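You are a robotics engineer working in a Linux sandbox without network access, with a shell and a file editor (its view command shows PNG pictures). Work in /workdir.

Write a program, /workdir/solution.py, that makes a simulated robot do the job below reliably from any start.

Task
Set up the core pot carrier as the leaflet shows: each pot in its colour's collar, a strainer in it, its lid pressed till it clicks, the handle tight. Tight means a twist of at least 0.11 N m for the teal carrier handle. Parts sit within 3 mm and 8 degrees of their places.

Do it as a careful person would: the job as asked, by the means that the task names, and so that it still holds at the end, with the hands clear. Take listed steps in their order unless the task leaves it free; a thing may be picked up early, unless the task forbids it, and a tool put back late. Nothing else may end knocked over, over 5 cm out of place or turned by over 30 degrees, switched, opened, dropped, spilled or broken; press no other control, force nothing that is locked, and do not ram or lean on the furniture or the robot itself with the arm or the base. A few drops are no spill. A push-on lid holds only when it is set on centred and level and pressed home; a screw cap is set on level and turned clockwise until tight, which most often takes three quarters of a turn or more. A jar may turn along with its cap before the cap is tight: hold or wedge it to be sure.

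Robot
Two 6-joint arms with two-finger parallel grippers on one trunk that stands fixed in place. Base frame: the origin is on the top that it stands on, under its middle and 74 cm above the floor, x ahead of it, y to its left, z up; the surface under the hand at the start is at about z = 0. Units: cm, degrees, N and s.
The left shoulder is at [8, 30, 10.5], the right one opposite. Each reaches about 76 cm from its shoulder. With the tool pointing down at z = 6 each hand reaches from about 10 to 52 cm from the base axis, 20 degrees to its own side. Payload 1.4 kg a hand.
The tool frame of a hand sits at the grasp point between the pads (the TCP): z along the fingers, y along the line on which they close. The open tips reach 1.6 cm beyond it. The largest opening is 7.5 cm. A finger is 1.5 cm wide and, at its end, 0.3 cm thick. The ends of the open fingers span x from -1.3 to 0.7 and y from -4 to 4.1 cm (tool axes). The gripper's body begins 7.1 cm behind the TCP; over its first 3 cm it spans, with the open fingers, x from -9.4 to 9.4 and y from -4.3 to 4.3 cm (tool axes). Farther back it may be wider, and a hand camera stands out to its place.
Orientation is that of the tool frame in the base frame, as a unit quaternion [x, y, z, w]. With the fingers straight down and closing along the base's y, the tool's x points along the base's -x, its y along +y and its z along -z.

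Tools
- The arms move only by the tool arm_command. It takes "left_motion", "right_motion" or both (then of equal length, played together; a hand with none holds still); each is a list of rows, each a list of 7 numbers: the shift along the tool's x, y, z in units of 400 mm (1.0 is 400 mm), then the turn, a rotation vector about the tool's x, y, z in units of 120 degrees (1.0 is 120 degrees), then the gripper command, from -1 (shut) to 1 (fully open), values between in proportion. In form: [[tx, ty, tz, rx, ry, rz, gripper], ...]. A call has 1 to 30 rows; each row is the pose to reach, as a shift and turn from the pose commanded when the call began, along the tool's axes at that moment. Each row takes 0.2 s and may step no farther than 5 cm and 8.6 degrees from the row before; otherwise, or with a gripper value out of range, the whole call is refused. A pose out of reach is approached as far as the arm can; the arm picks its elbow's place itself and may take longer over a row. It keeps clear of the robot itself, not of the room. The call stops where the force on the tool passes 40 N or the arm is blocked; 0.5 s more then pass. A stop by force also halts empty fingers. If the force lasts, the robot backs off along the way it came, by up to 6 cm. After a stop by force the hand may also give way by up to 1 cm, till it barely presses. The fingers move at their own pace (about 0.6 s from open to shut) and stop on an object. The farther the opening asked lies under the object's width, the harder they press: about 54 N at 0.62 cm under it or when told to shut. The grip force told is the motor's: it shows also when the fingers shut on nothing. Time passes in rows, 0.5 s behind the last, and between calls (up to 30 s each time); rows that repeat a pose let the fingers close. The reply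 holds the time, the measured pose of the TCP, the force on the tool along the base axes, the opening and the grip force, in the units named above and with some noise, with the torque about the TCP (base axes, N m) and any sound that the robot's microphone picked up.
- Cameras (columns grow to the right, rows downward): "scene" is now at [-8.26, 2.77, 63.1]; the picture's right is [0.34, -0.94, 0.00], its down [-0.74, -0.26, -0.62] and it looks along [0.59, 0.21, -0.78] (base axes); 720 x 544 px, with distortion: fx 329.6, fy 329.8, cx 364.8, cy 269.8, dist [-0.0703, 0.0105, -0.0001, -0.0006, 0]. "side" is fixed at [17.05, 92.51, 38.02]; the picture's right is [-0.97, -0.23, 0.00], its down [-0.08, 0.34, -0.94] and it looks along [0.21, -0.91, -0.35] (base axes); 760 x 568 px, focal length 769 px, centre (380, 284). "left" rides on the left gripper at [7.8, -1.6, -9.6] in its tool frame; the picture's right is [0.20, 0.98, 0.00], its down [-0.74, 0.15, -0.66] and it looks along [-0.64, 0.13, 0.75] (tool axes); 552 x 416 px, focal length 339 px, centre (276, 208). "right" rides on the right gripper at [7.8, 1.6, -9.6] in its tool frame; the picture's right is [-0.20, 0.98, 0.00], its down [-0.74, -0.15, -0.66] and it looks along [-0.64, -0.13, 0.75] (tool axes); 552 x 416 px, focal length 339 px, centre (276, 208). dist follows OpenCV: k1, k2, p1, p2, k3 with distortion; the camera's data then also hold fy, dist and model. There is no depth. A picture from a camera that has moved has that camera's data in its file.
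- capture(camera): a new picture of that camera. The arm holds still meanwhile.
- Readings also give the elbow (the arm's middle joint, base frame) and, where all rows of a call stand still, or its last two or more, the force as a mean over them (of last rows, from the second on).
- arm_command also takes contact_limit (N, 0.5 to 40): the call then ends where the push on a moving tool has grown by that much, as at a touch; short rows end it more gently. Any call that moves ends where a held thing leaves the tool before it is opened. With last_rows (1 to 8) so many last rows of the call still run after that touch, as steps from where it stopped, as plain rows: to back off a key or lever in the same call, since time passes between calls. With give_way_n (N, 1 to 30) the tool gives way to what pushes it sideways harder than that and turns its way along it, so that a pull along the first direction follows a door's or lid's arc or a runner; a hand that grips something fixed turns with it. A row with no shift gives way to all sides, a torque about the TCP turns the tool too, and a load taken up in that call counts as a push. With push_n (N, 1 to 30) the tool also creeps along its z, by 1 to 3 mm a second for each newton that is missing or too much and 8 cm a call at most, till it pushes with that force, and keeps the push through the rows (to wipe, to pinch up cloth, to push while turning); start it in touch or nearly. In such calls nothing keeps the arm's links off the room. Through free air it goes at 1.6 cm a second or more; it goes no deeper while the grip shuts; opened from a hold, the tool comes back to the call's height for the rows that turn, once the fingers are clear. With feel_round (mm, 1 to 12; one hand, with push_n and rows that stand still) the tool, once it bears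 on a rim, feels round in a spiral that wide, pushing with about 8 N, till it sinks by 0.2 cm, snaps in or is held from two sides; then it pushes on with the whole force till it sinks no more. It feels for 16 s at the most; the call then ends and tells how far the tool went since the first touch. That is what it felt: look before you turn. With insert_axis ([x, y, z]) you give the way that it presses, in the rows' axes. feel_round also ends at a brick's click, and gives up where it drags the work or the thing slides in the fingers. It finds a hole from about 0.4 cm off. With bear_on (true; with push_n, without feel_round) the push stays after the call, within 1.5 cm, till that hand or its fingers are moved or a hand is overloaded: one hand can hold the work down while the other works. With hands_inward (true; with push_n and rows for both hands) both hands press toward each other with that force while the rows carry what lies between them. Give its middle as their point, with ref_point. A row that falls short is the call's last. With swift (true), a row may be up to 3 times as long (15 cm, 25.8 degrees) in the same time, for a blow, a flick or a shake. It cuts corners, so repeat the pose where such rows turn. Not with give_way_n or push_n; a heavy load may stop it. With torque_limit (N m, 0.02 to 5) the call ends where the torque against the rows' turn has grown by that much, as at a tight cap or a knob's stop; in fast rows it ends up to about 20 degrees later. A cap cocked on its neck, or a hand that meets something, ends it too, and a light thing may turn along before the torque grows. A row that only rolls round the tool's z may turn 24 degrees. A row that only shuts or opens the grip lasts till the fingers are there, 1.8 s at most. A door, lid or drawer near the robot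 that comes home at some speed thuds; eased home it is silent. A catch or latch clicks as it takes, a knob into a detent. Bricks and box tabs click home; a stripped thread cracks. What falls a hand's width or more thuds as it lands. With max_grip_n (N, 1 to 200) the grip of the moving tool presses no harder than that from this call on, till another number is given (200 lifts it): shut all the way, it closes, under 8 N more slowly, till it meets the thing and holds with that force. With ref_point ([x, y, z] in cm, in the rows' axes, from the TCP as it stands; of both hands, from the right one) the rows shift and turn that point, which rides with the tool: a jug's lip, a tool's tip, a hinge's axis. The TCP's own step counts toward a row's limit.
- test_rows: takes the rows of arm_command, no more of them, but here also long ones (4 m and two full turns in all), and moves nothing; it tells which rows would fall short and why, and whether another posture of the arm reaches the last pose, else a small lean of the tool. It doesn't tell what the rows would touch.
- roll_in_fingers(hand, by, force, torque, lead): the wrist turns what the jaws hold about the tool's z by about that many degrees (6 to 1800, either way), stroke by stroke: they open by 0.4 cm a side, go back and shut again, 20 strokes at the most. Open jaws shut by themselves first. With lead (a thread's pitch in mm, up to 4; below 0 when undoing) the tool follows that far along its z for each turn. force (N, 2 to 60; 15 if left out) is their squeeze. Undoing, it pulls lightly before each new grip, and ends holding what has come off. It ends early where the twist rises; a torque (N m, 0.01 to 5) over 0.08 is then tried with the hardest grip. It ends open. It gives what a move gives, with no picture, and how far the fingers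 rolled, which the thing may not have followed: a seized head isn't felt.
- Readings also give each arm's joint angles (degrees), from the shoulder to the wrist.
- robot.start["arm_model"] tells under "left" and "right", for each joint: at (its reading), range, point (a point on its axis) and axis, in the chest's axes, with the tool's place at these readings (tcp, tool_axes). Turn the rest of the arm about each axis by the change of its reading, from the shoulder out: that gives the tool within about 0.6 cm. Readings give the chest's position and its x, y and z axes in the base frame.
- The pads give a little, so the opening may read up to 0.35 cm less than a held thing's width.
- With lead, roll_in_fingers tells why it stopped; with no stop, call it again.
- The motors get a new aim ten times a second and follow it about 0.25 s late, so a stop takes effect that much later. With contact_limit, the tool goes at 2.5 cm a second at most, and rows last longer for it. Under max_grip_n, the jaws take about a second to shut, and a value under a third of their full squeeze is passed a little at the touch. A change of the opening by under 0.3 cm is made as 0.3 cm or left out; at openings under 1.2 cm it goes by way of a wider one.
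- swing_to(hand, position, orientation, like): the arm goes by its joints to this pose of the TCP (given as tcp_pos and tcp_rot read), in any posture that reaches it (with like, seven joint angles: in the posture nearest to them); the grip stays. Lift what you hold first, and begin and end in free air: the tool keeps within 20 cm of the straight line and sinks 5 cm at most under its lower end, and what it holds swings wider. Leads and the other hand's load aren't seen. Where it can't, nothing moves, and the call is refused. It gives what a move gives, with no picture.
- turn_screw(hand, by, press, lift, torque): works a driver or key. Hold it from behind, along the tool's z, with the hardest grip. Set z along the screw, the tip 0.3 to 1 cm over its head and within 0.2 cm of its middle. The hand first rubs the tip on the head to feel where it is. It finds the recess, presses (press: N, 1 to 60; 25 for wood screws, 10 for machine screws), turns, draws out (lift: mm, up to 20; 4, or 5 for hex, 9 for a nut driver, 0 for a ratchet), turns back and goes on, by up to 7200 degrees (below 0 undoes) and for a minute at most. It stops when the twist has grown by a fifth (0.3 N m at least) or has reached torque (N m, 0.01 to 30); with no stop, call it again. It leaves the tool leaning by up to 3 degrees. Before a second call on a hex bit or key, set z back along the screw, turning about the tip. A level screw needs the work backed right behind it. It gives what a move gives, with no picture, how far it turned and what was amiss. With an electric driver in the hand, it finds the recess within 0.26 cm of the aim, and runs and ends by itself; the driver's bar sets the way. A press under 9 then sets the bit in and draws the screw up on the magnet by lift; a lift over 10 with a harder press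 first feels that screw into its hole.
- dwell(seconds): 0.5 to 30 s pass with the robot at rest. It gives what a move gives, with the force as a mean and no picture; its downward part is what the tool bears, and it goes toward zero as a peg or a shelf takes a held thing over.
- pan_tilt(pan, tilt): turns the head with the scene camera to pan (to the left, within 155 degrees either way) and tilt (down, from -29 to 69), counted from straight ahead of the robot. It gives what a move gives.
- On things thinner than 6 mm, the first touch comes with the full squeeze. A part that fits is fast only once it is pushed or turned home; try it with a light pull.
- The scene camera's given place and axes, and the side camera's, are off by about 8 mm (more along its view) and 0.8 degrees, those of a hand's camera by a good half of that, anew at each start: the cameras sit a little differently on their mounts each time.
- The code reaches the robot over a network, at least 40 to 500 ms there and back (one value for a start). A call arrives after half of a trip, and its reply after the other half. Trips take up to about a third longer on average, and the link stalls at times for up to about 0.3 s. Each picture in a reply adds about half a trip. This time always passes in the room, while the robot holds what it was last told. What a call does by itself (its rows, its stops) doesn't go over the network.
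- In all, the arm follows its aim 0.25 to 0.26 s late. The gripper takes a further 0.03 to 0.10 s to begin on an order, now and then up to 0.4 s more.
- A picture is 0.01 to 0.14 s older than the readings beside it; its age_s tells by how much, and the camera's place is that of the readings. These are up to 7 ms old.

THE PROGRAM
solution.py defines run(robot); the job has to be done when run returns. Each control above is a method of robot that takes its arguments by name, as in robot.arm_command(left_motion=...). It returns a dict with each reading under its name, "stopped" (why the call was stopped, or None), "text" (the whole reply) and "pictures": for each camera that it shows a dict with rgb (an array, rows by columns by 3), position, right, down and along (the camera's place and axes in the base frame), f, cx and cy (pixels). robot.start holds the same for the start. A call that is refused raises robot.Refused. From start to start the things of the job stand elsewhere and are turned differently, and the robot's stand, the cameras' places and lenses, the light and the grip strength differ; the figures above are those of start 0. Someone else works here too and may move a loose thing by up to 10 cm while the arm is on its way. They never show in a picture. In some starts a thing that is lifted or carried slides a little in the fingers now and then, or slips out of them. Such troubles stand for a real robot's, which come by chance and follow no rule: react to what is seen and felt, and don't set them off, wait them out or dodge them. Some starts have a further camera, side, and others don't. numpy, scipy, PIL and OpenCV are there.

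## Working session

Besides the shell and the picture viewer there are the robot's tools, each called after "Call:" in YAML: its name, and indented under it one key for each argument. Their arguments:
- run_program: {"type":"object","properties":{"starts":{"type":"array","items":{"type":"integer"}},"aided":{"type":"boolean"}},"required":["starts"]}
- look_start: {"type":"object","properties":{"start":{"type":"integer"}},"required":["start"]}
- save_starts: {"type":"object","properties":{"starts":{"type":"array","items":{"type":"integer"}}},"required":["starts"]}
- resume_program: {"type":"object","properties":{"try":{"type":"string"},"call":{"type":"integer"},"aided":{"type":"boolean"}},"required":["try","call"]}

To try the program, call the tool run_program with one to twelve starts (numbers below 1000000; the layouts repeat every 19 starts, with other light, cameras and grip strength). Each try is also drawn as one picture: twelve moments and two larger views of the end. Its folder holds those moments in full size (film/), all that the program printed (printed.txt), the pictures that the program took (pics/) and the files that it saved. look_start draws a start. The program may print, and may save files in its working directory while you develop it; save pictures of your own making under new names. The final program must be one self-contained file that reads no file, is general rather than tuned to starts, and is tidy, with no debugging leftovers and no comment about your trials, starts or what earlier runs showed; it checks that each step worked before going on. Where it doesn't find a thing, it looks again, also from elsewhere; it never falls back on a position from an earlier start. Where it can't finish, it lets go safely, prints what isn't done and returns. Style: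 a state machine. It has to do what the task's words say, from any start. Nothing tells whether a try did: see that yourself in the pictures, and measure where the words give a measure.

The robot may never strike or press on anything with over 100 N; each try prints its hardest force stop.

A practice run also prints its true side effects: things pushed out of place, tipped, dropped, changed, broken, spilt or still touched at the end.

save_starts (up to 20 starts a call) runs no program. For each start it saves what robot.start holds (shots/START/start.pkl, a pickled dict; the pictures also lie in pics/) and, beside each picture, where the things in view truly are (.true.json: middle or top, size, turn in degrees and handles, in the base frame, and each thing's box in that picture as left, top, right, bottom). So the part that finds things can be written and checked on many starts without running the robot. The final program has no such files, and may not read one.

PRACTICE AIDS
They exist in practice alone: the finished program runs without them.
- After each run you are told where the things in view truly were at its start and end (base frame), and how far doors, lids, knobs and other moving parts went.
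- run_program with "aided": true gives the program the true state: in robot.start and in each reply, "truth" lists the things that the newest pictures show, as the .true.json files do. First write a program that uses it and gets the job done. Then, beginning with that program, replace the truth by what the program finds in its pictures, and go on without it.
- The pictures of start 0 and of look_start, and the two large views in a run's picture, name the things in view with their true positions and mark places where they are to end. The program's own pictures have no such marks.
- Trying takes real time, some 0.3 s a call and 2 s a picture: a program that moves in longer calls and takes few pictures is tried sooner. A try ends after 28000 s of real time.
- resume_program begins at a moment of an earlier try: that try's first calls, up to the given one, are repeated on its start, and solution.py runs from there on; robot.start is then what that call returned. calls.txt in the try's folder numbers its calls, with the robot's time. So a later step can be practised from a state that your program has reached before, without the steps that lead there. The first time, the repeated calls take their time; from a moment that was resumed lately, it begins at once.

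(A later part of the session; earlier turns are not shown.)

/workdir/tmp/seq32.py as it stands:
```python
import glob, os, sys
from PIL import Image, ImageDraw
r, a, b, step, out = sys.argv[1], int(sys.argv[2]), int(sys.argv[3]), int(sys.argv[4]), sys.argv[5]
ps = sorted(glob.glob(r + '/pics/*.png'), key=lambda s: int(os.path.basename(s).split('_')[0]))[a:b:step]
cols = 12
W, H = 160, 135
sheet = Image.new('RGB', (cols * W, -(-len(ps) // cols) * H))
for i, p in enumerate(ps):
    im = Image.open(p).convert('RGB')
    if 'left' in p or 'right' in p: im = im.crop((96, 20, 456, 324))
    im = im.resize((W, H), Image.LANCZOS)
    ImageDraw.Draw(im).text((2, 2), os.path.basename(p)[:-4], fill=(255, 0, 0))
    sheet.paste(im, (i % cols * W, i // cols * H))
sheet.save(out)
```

View /workdir/tmp/s305a.png

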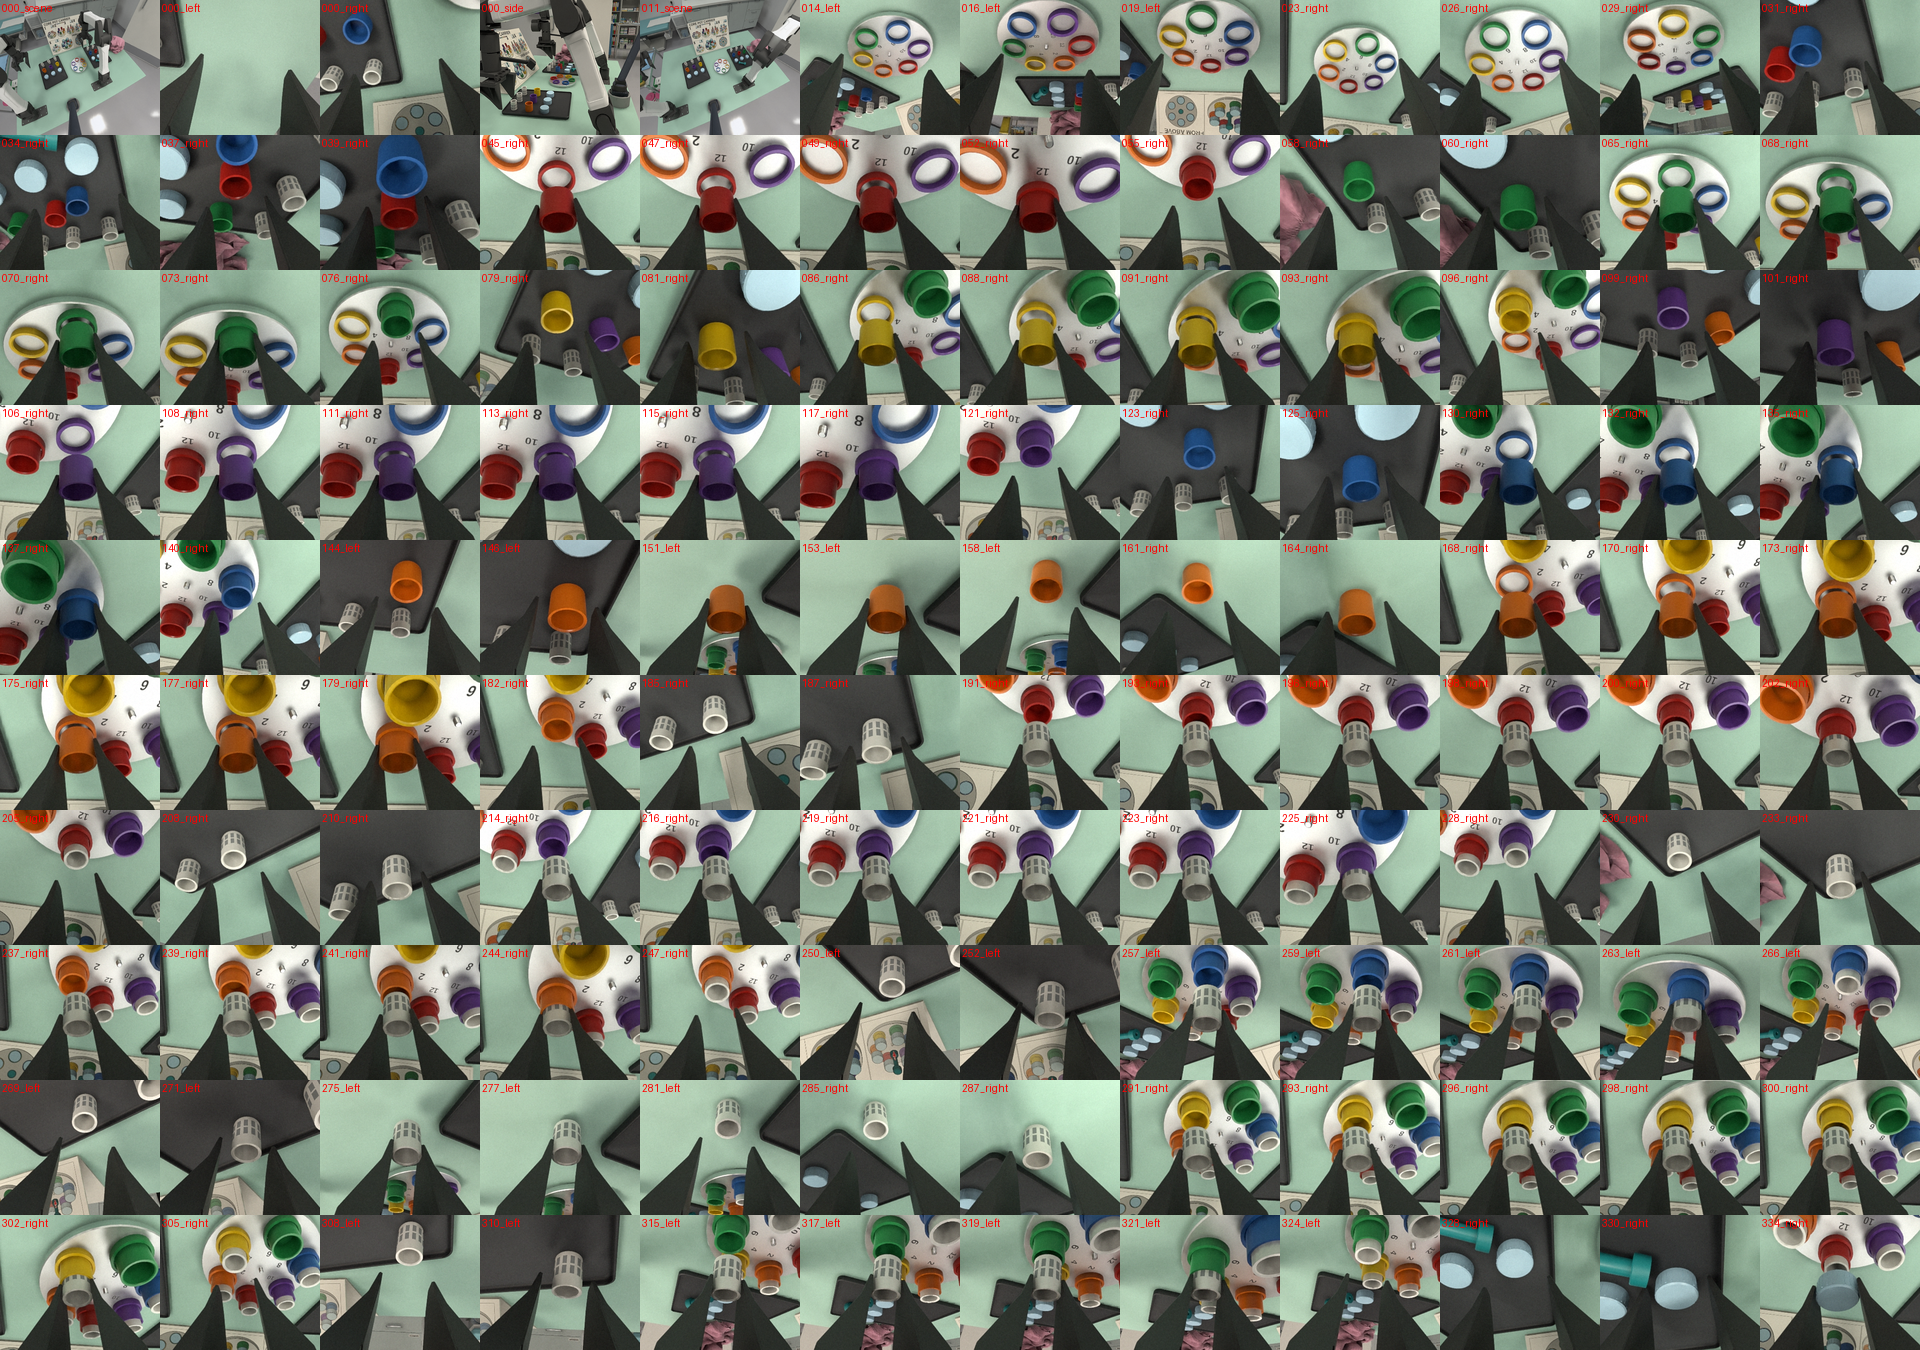

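View /workdir/tmp/s305b.png

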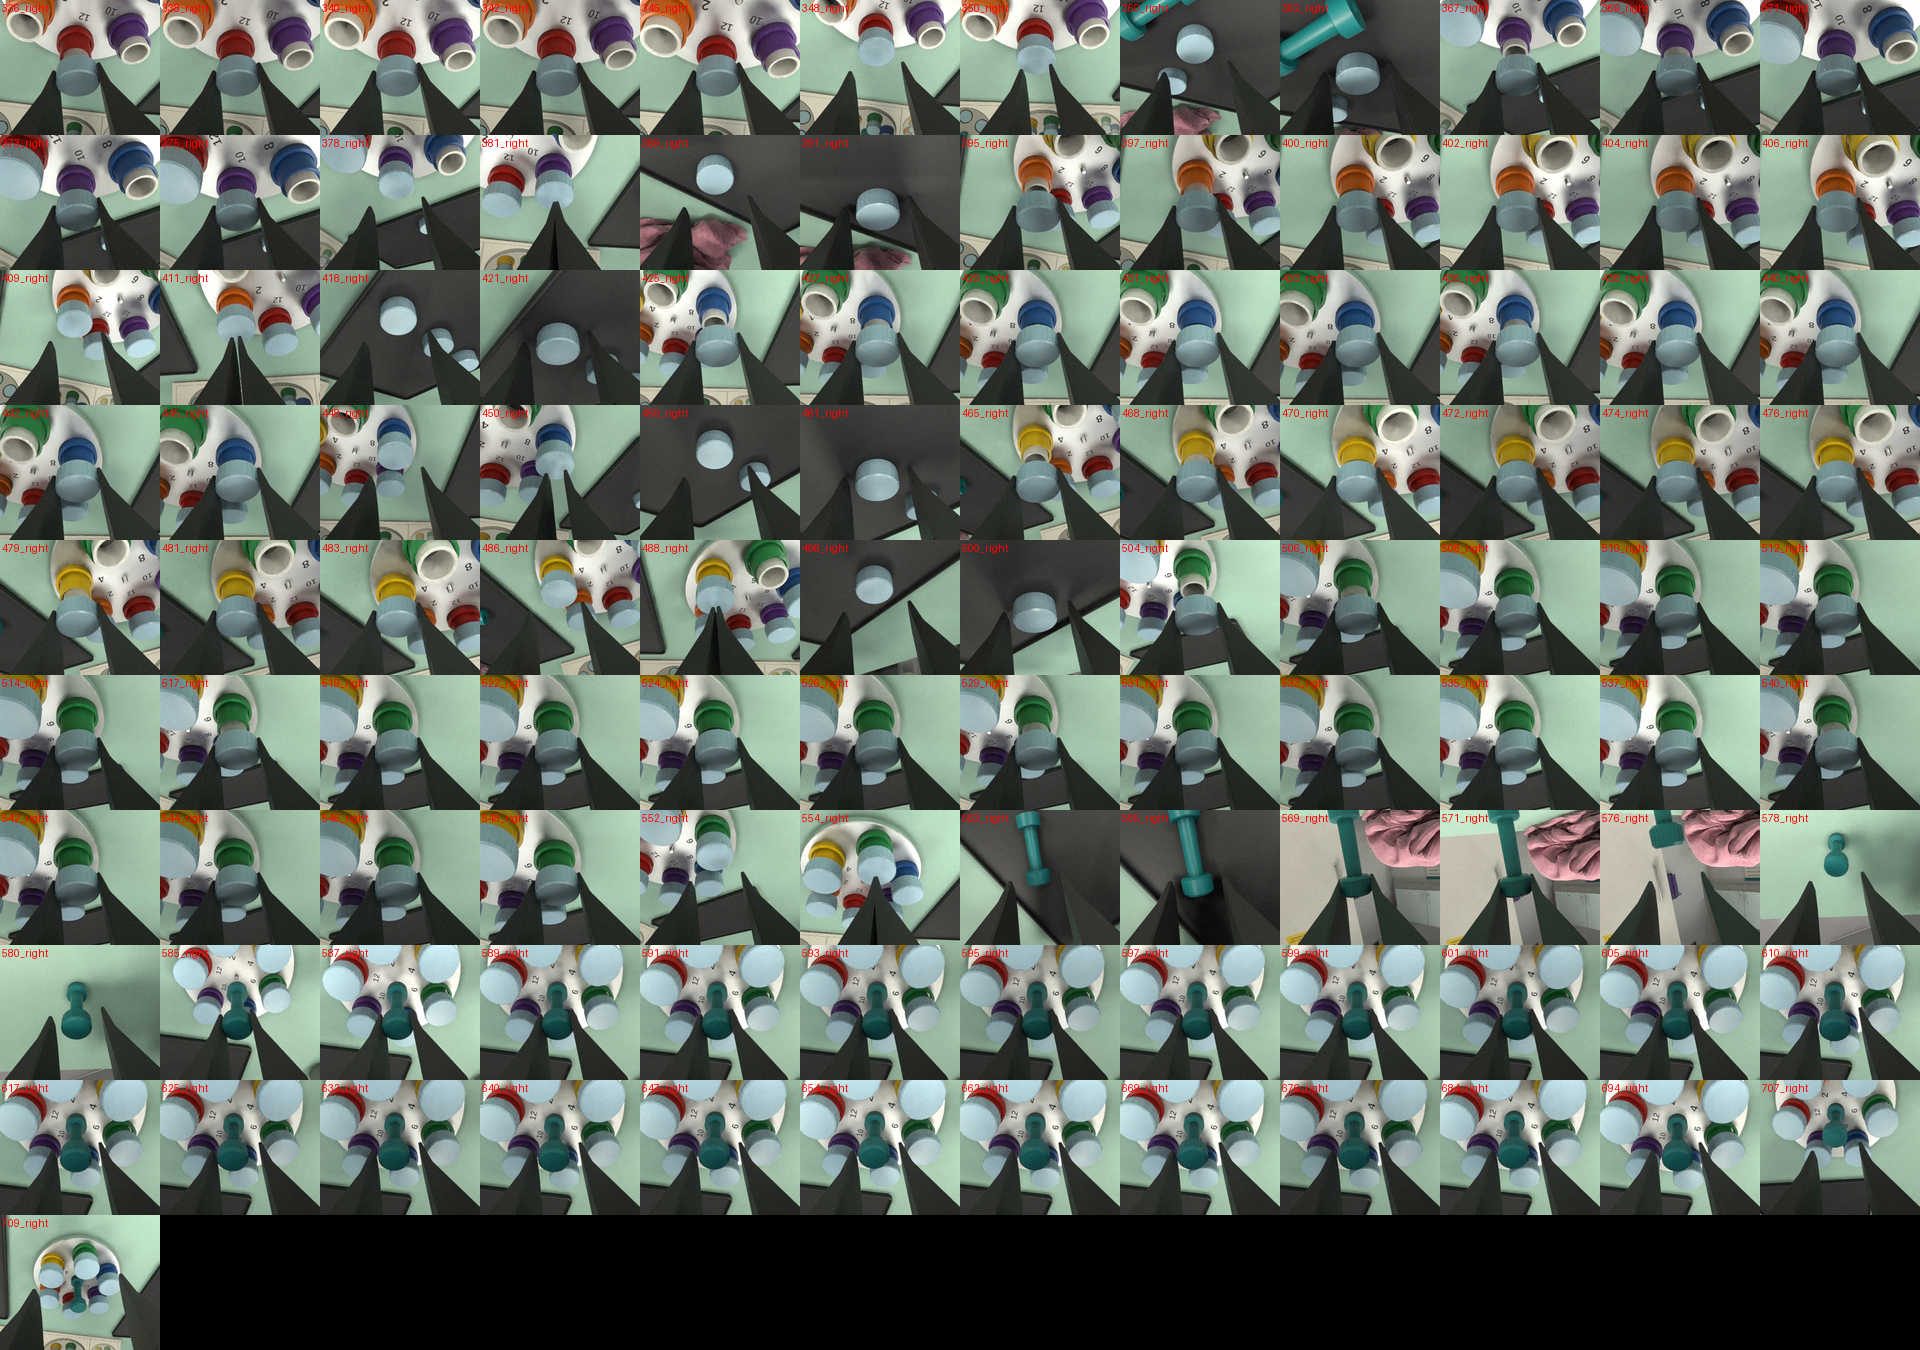

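View /workdir/tmp/s317a.png

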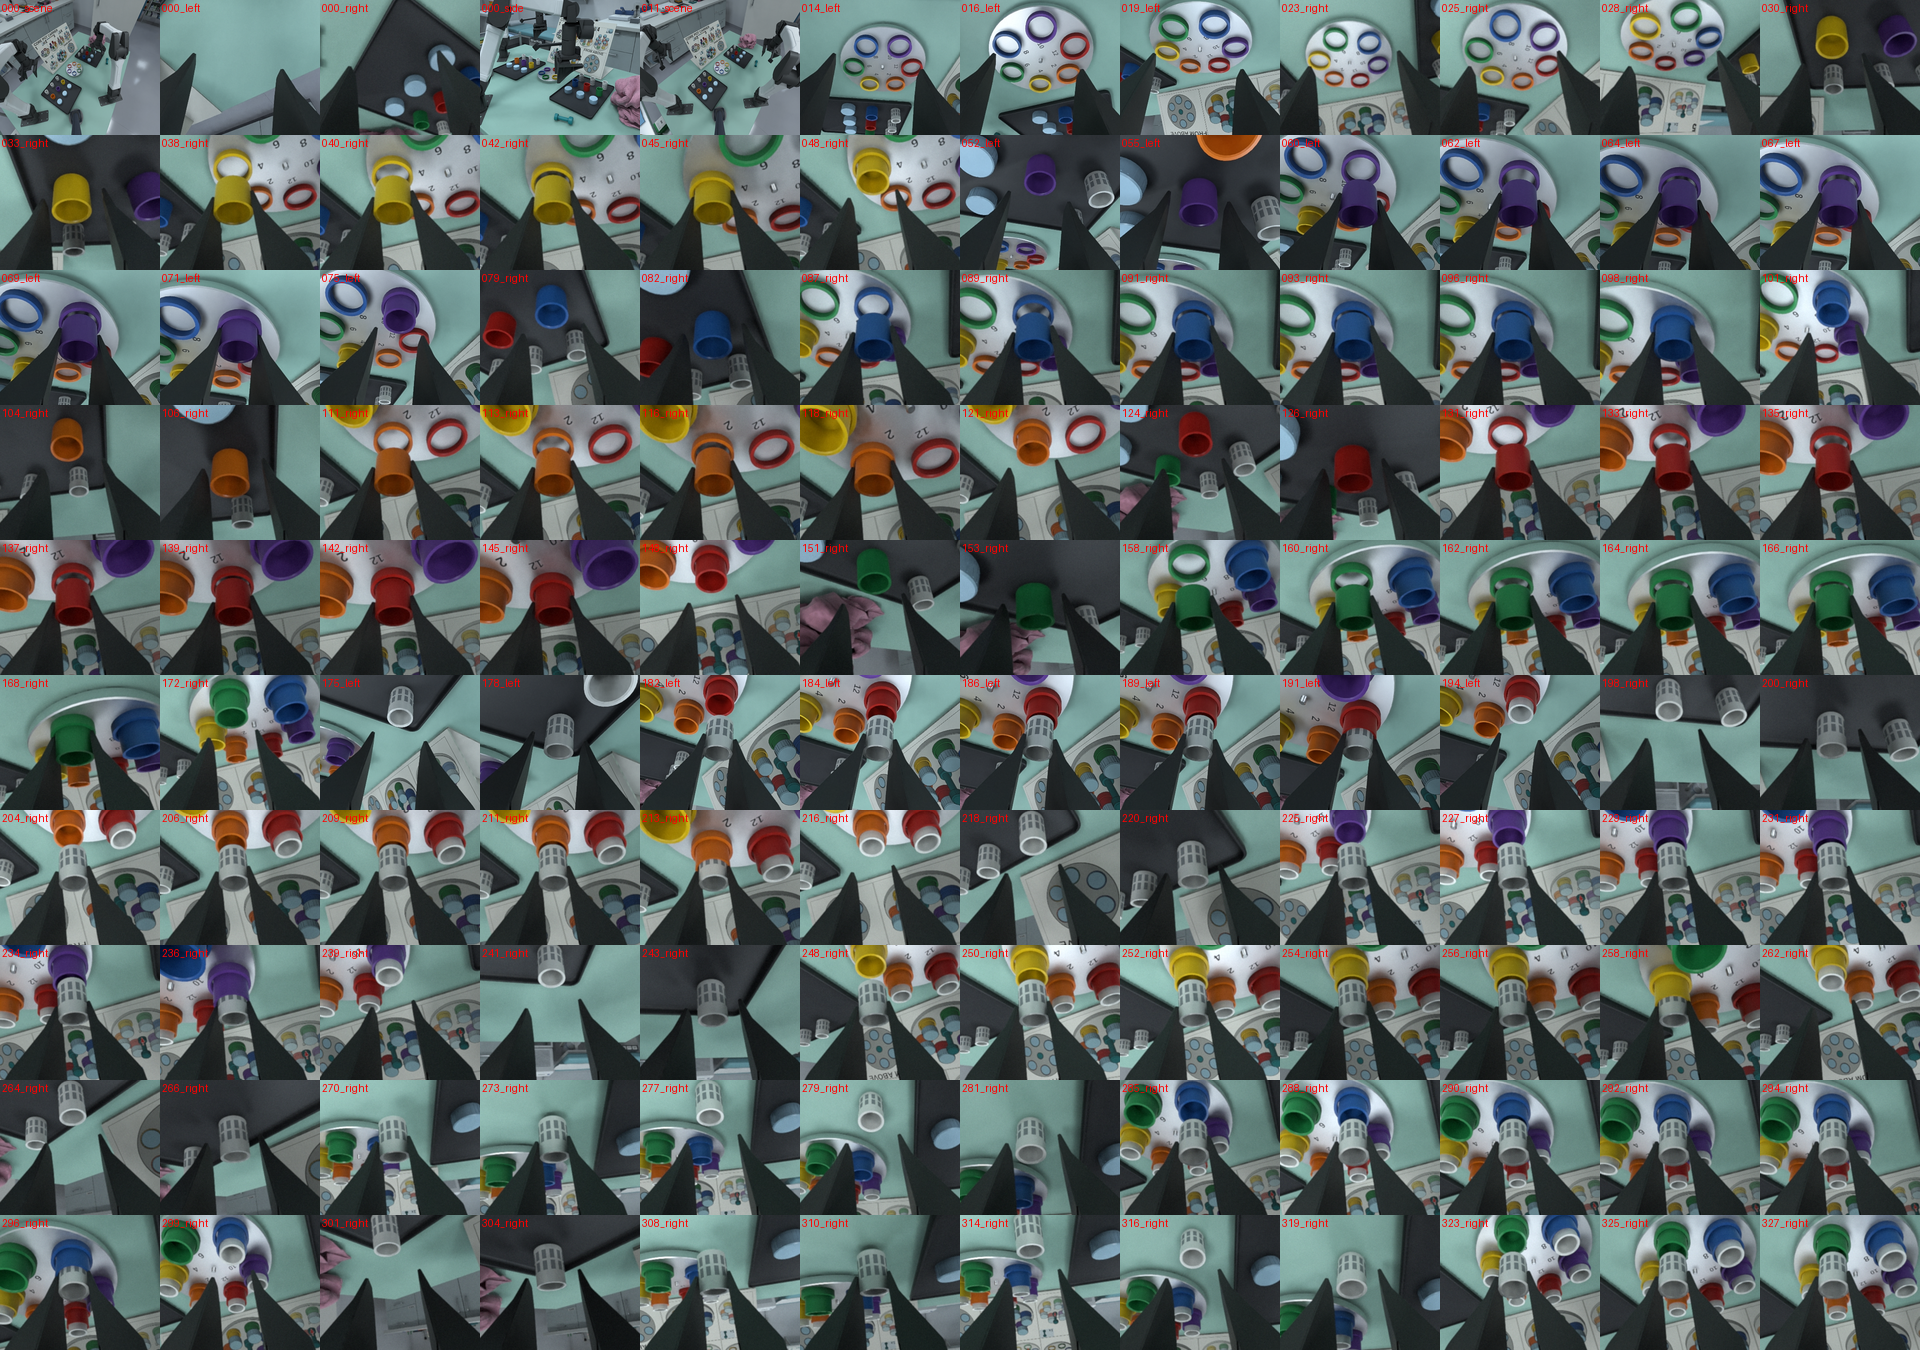

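View /workdir/tmp/s317b.png

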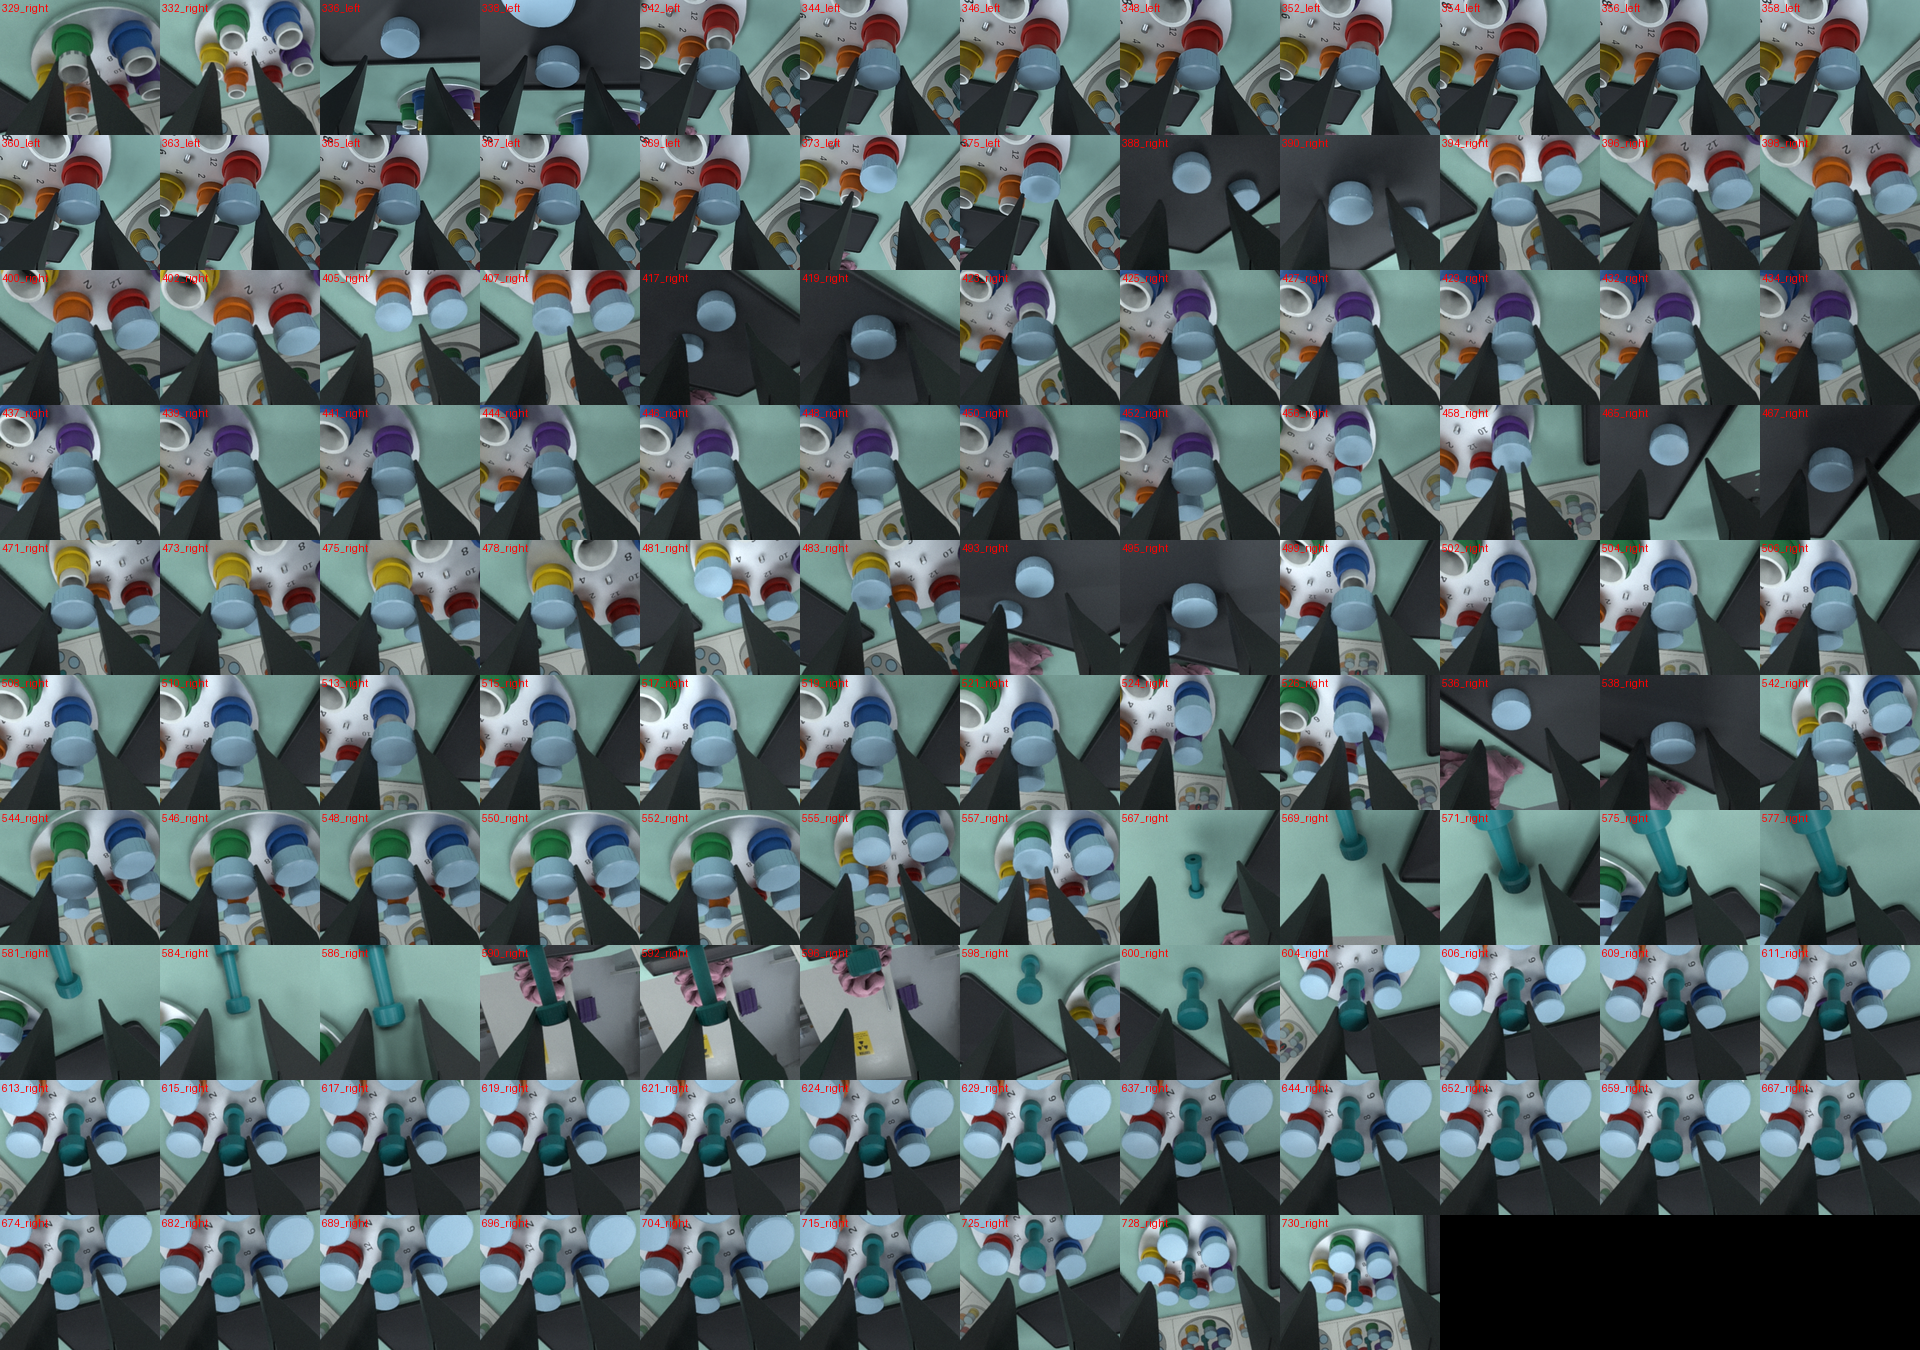

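```bash
cd /workdir && sed -i 's/^cols = 12/cols = 17/; s/^W, H = 160, 135/W, H = 116, 98/' tmp/seq32.py && for s in 300 301 302 303 304 306 307 308 309 310; do python tmp/seq32.py runs/032_start$s 4 260 1 tmp/s$s.png; done; ls tmp/s30*.png tmp/s310.png
```

```text
tmp/s300.png
tmp/s301.png
tmp/s302.png
tmp/s303.png
tmp/s304.png
tmp/s305a.png
tmp/s305b.png
tmp/s306.png
tmp/s307.png
tmp/s308.png
tmp/s309.png
tmp/s310.png
```

View /workdir/tmp/s302.png

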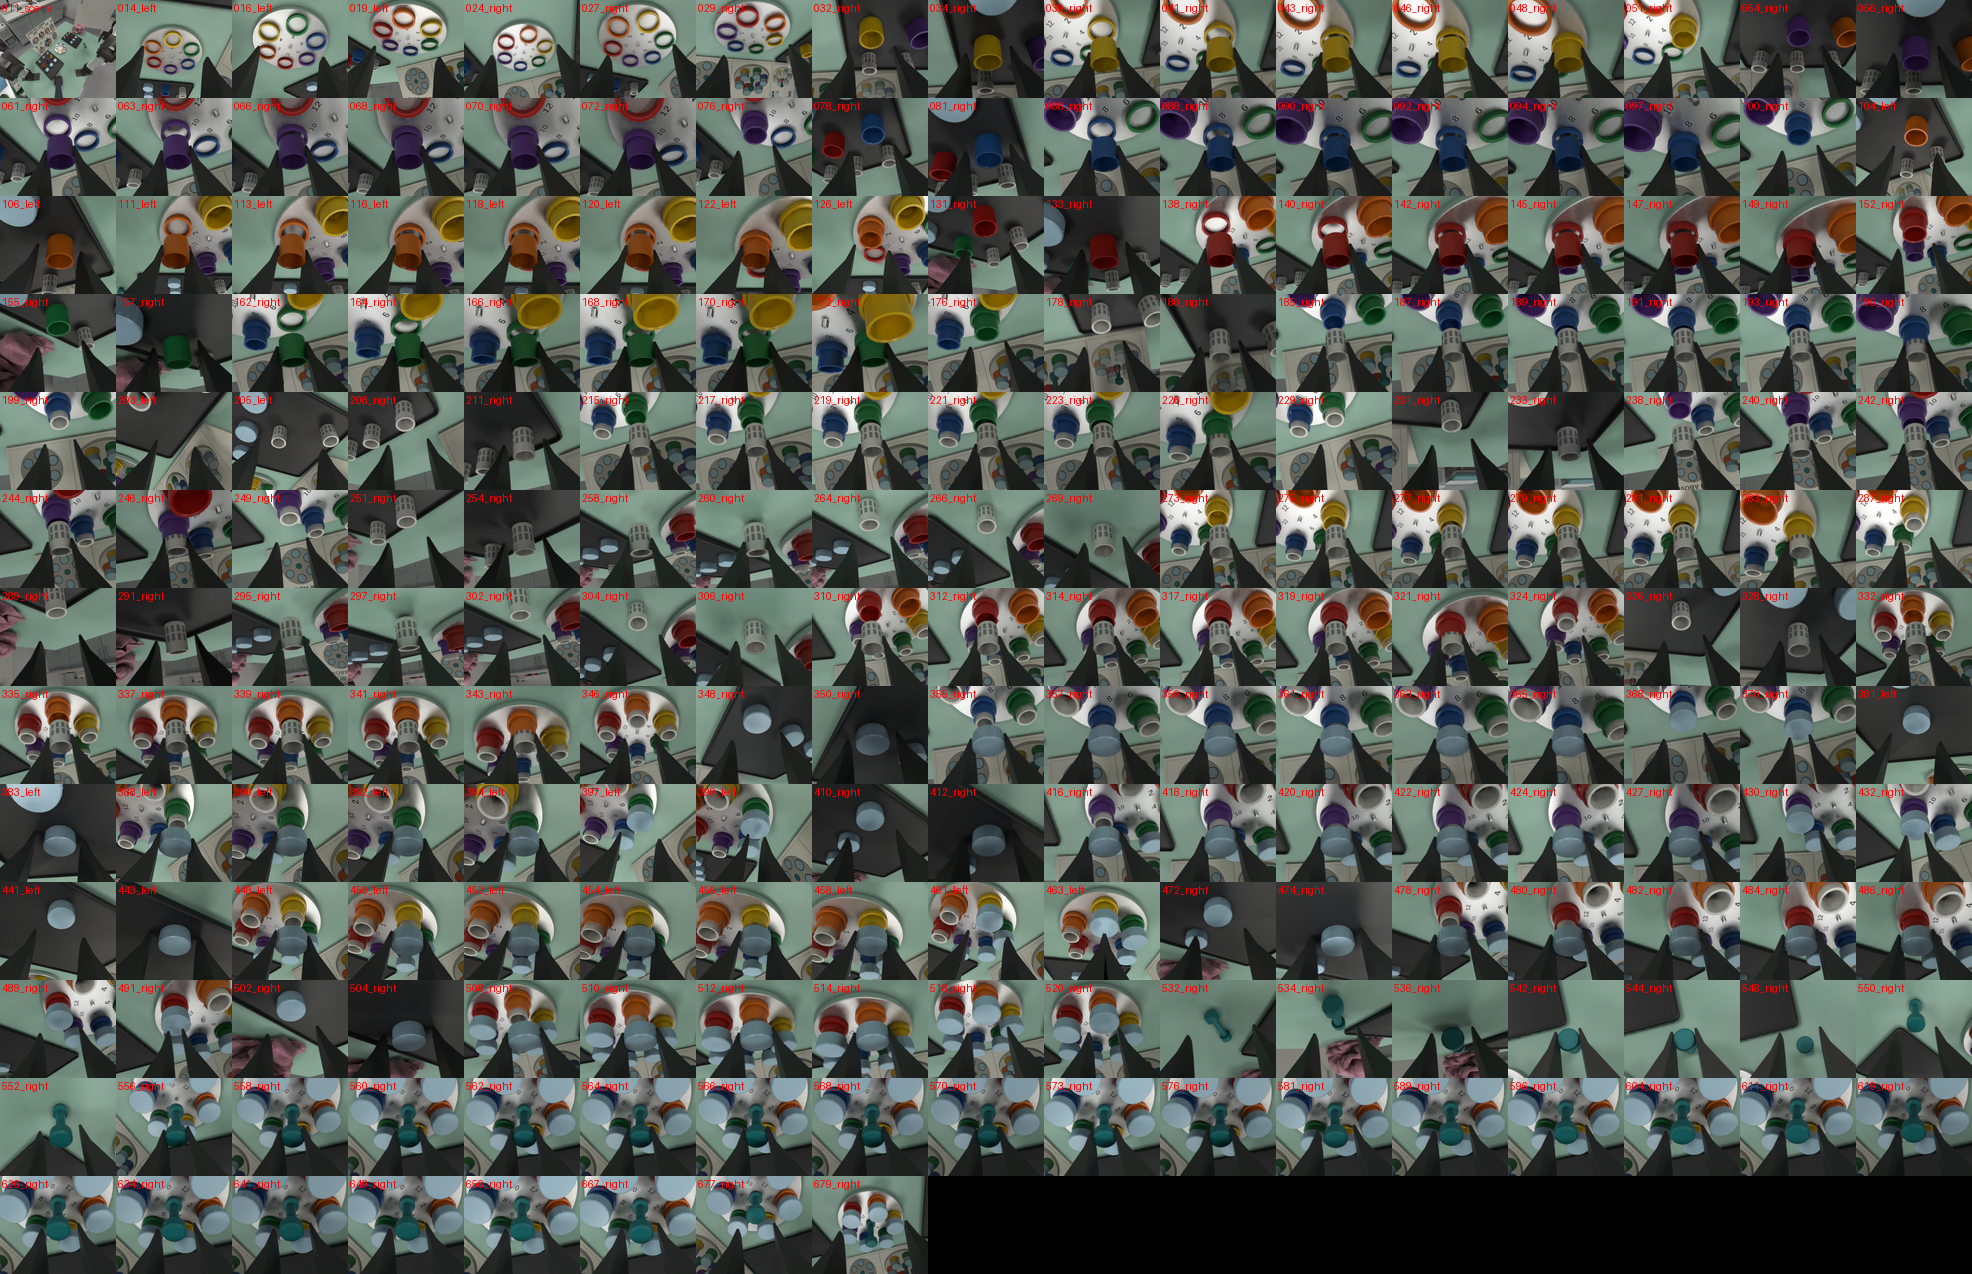

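View /workdir/tmp/s304.png

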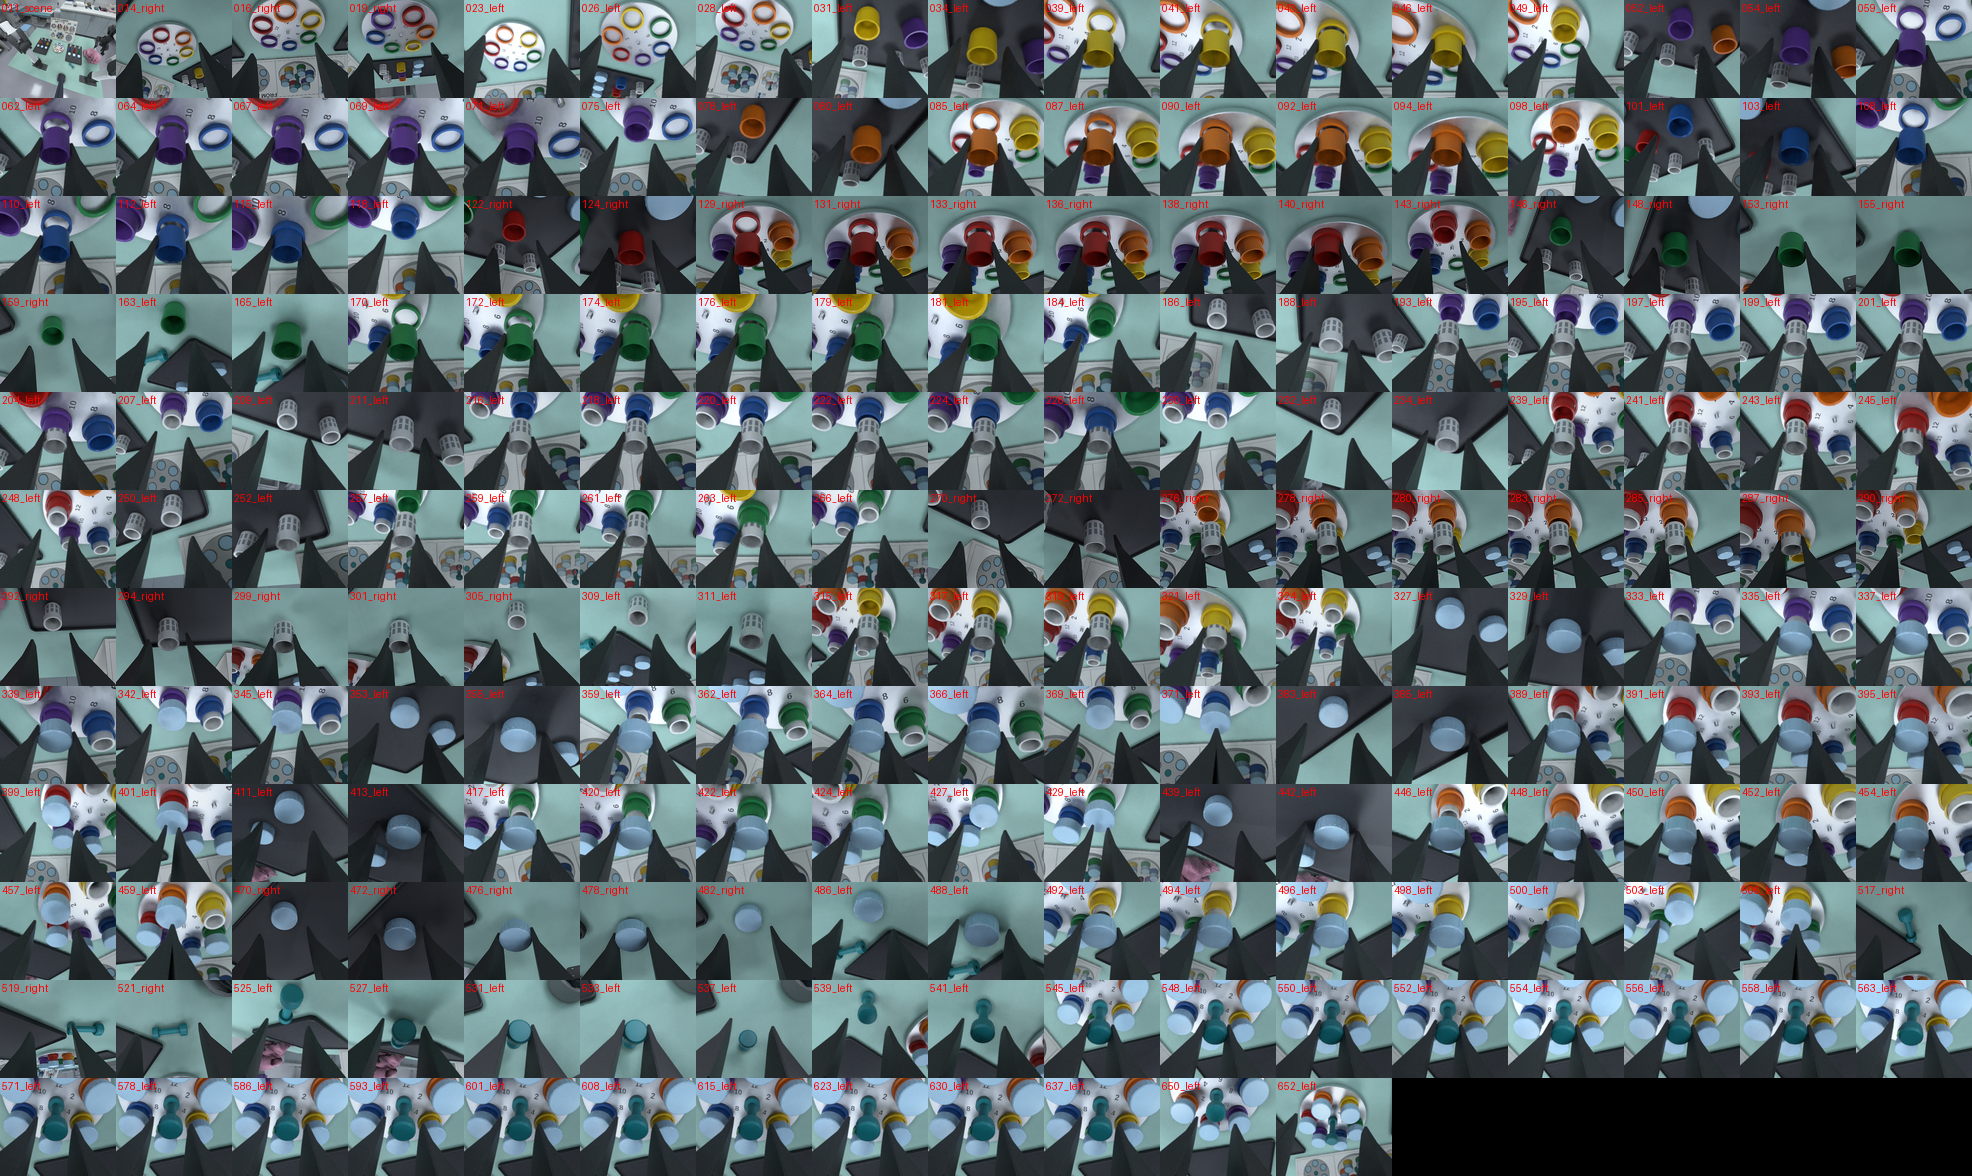

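View /workdir/tmp/s307.png

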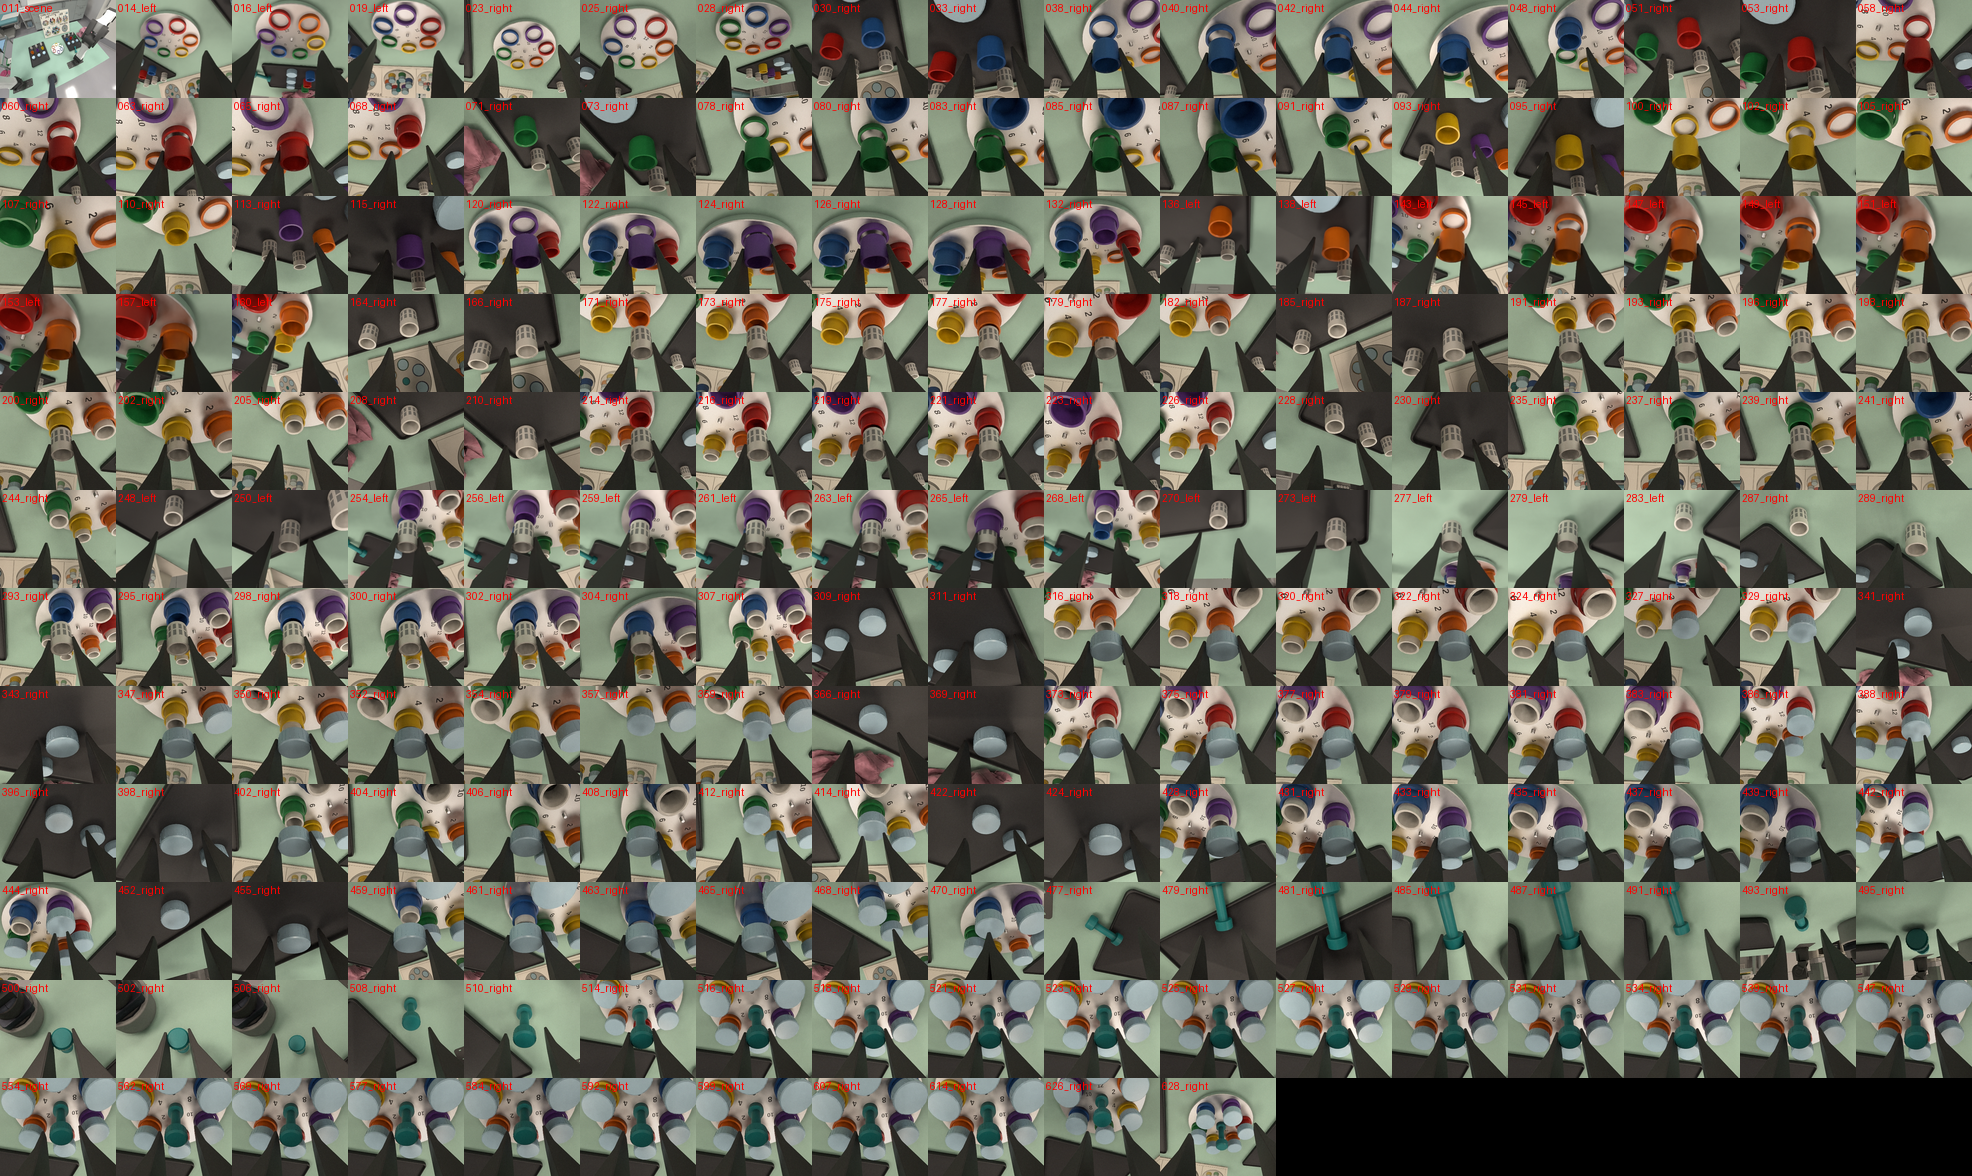

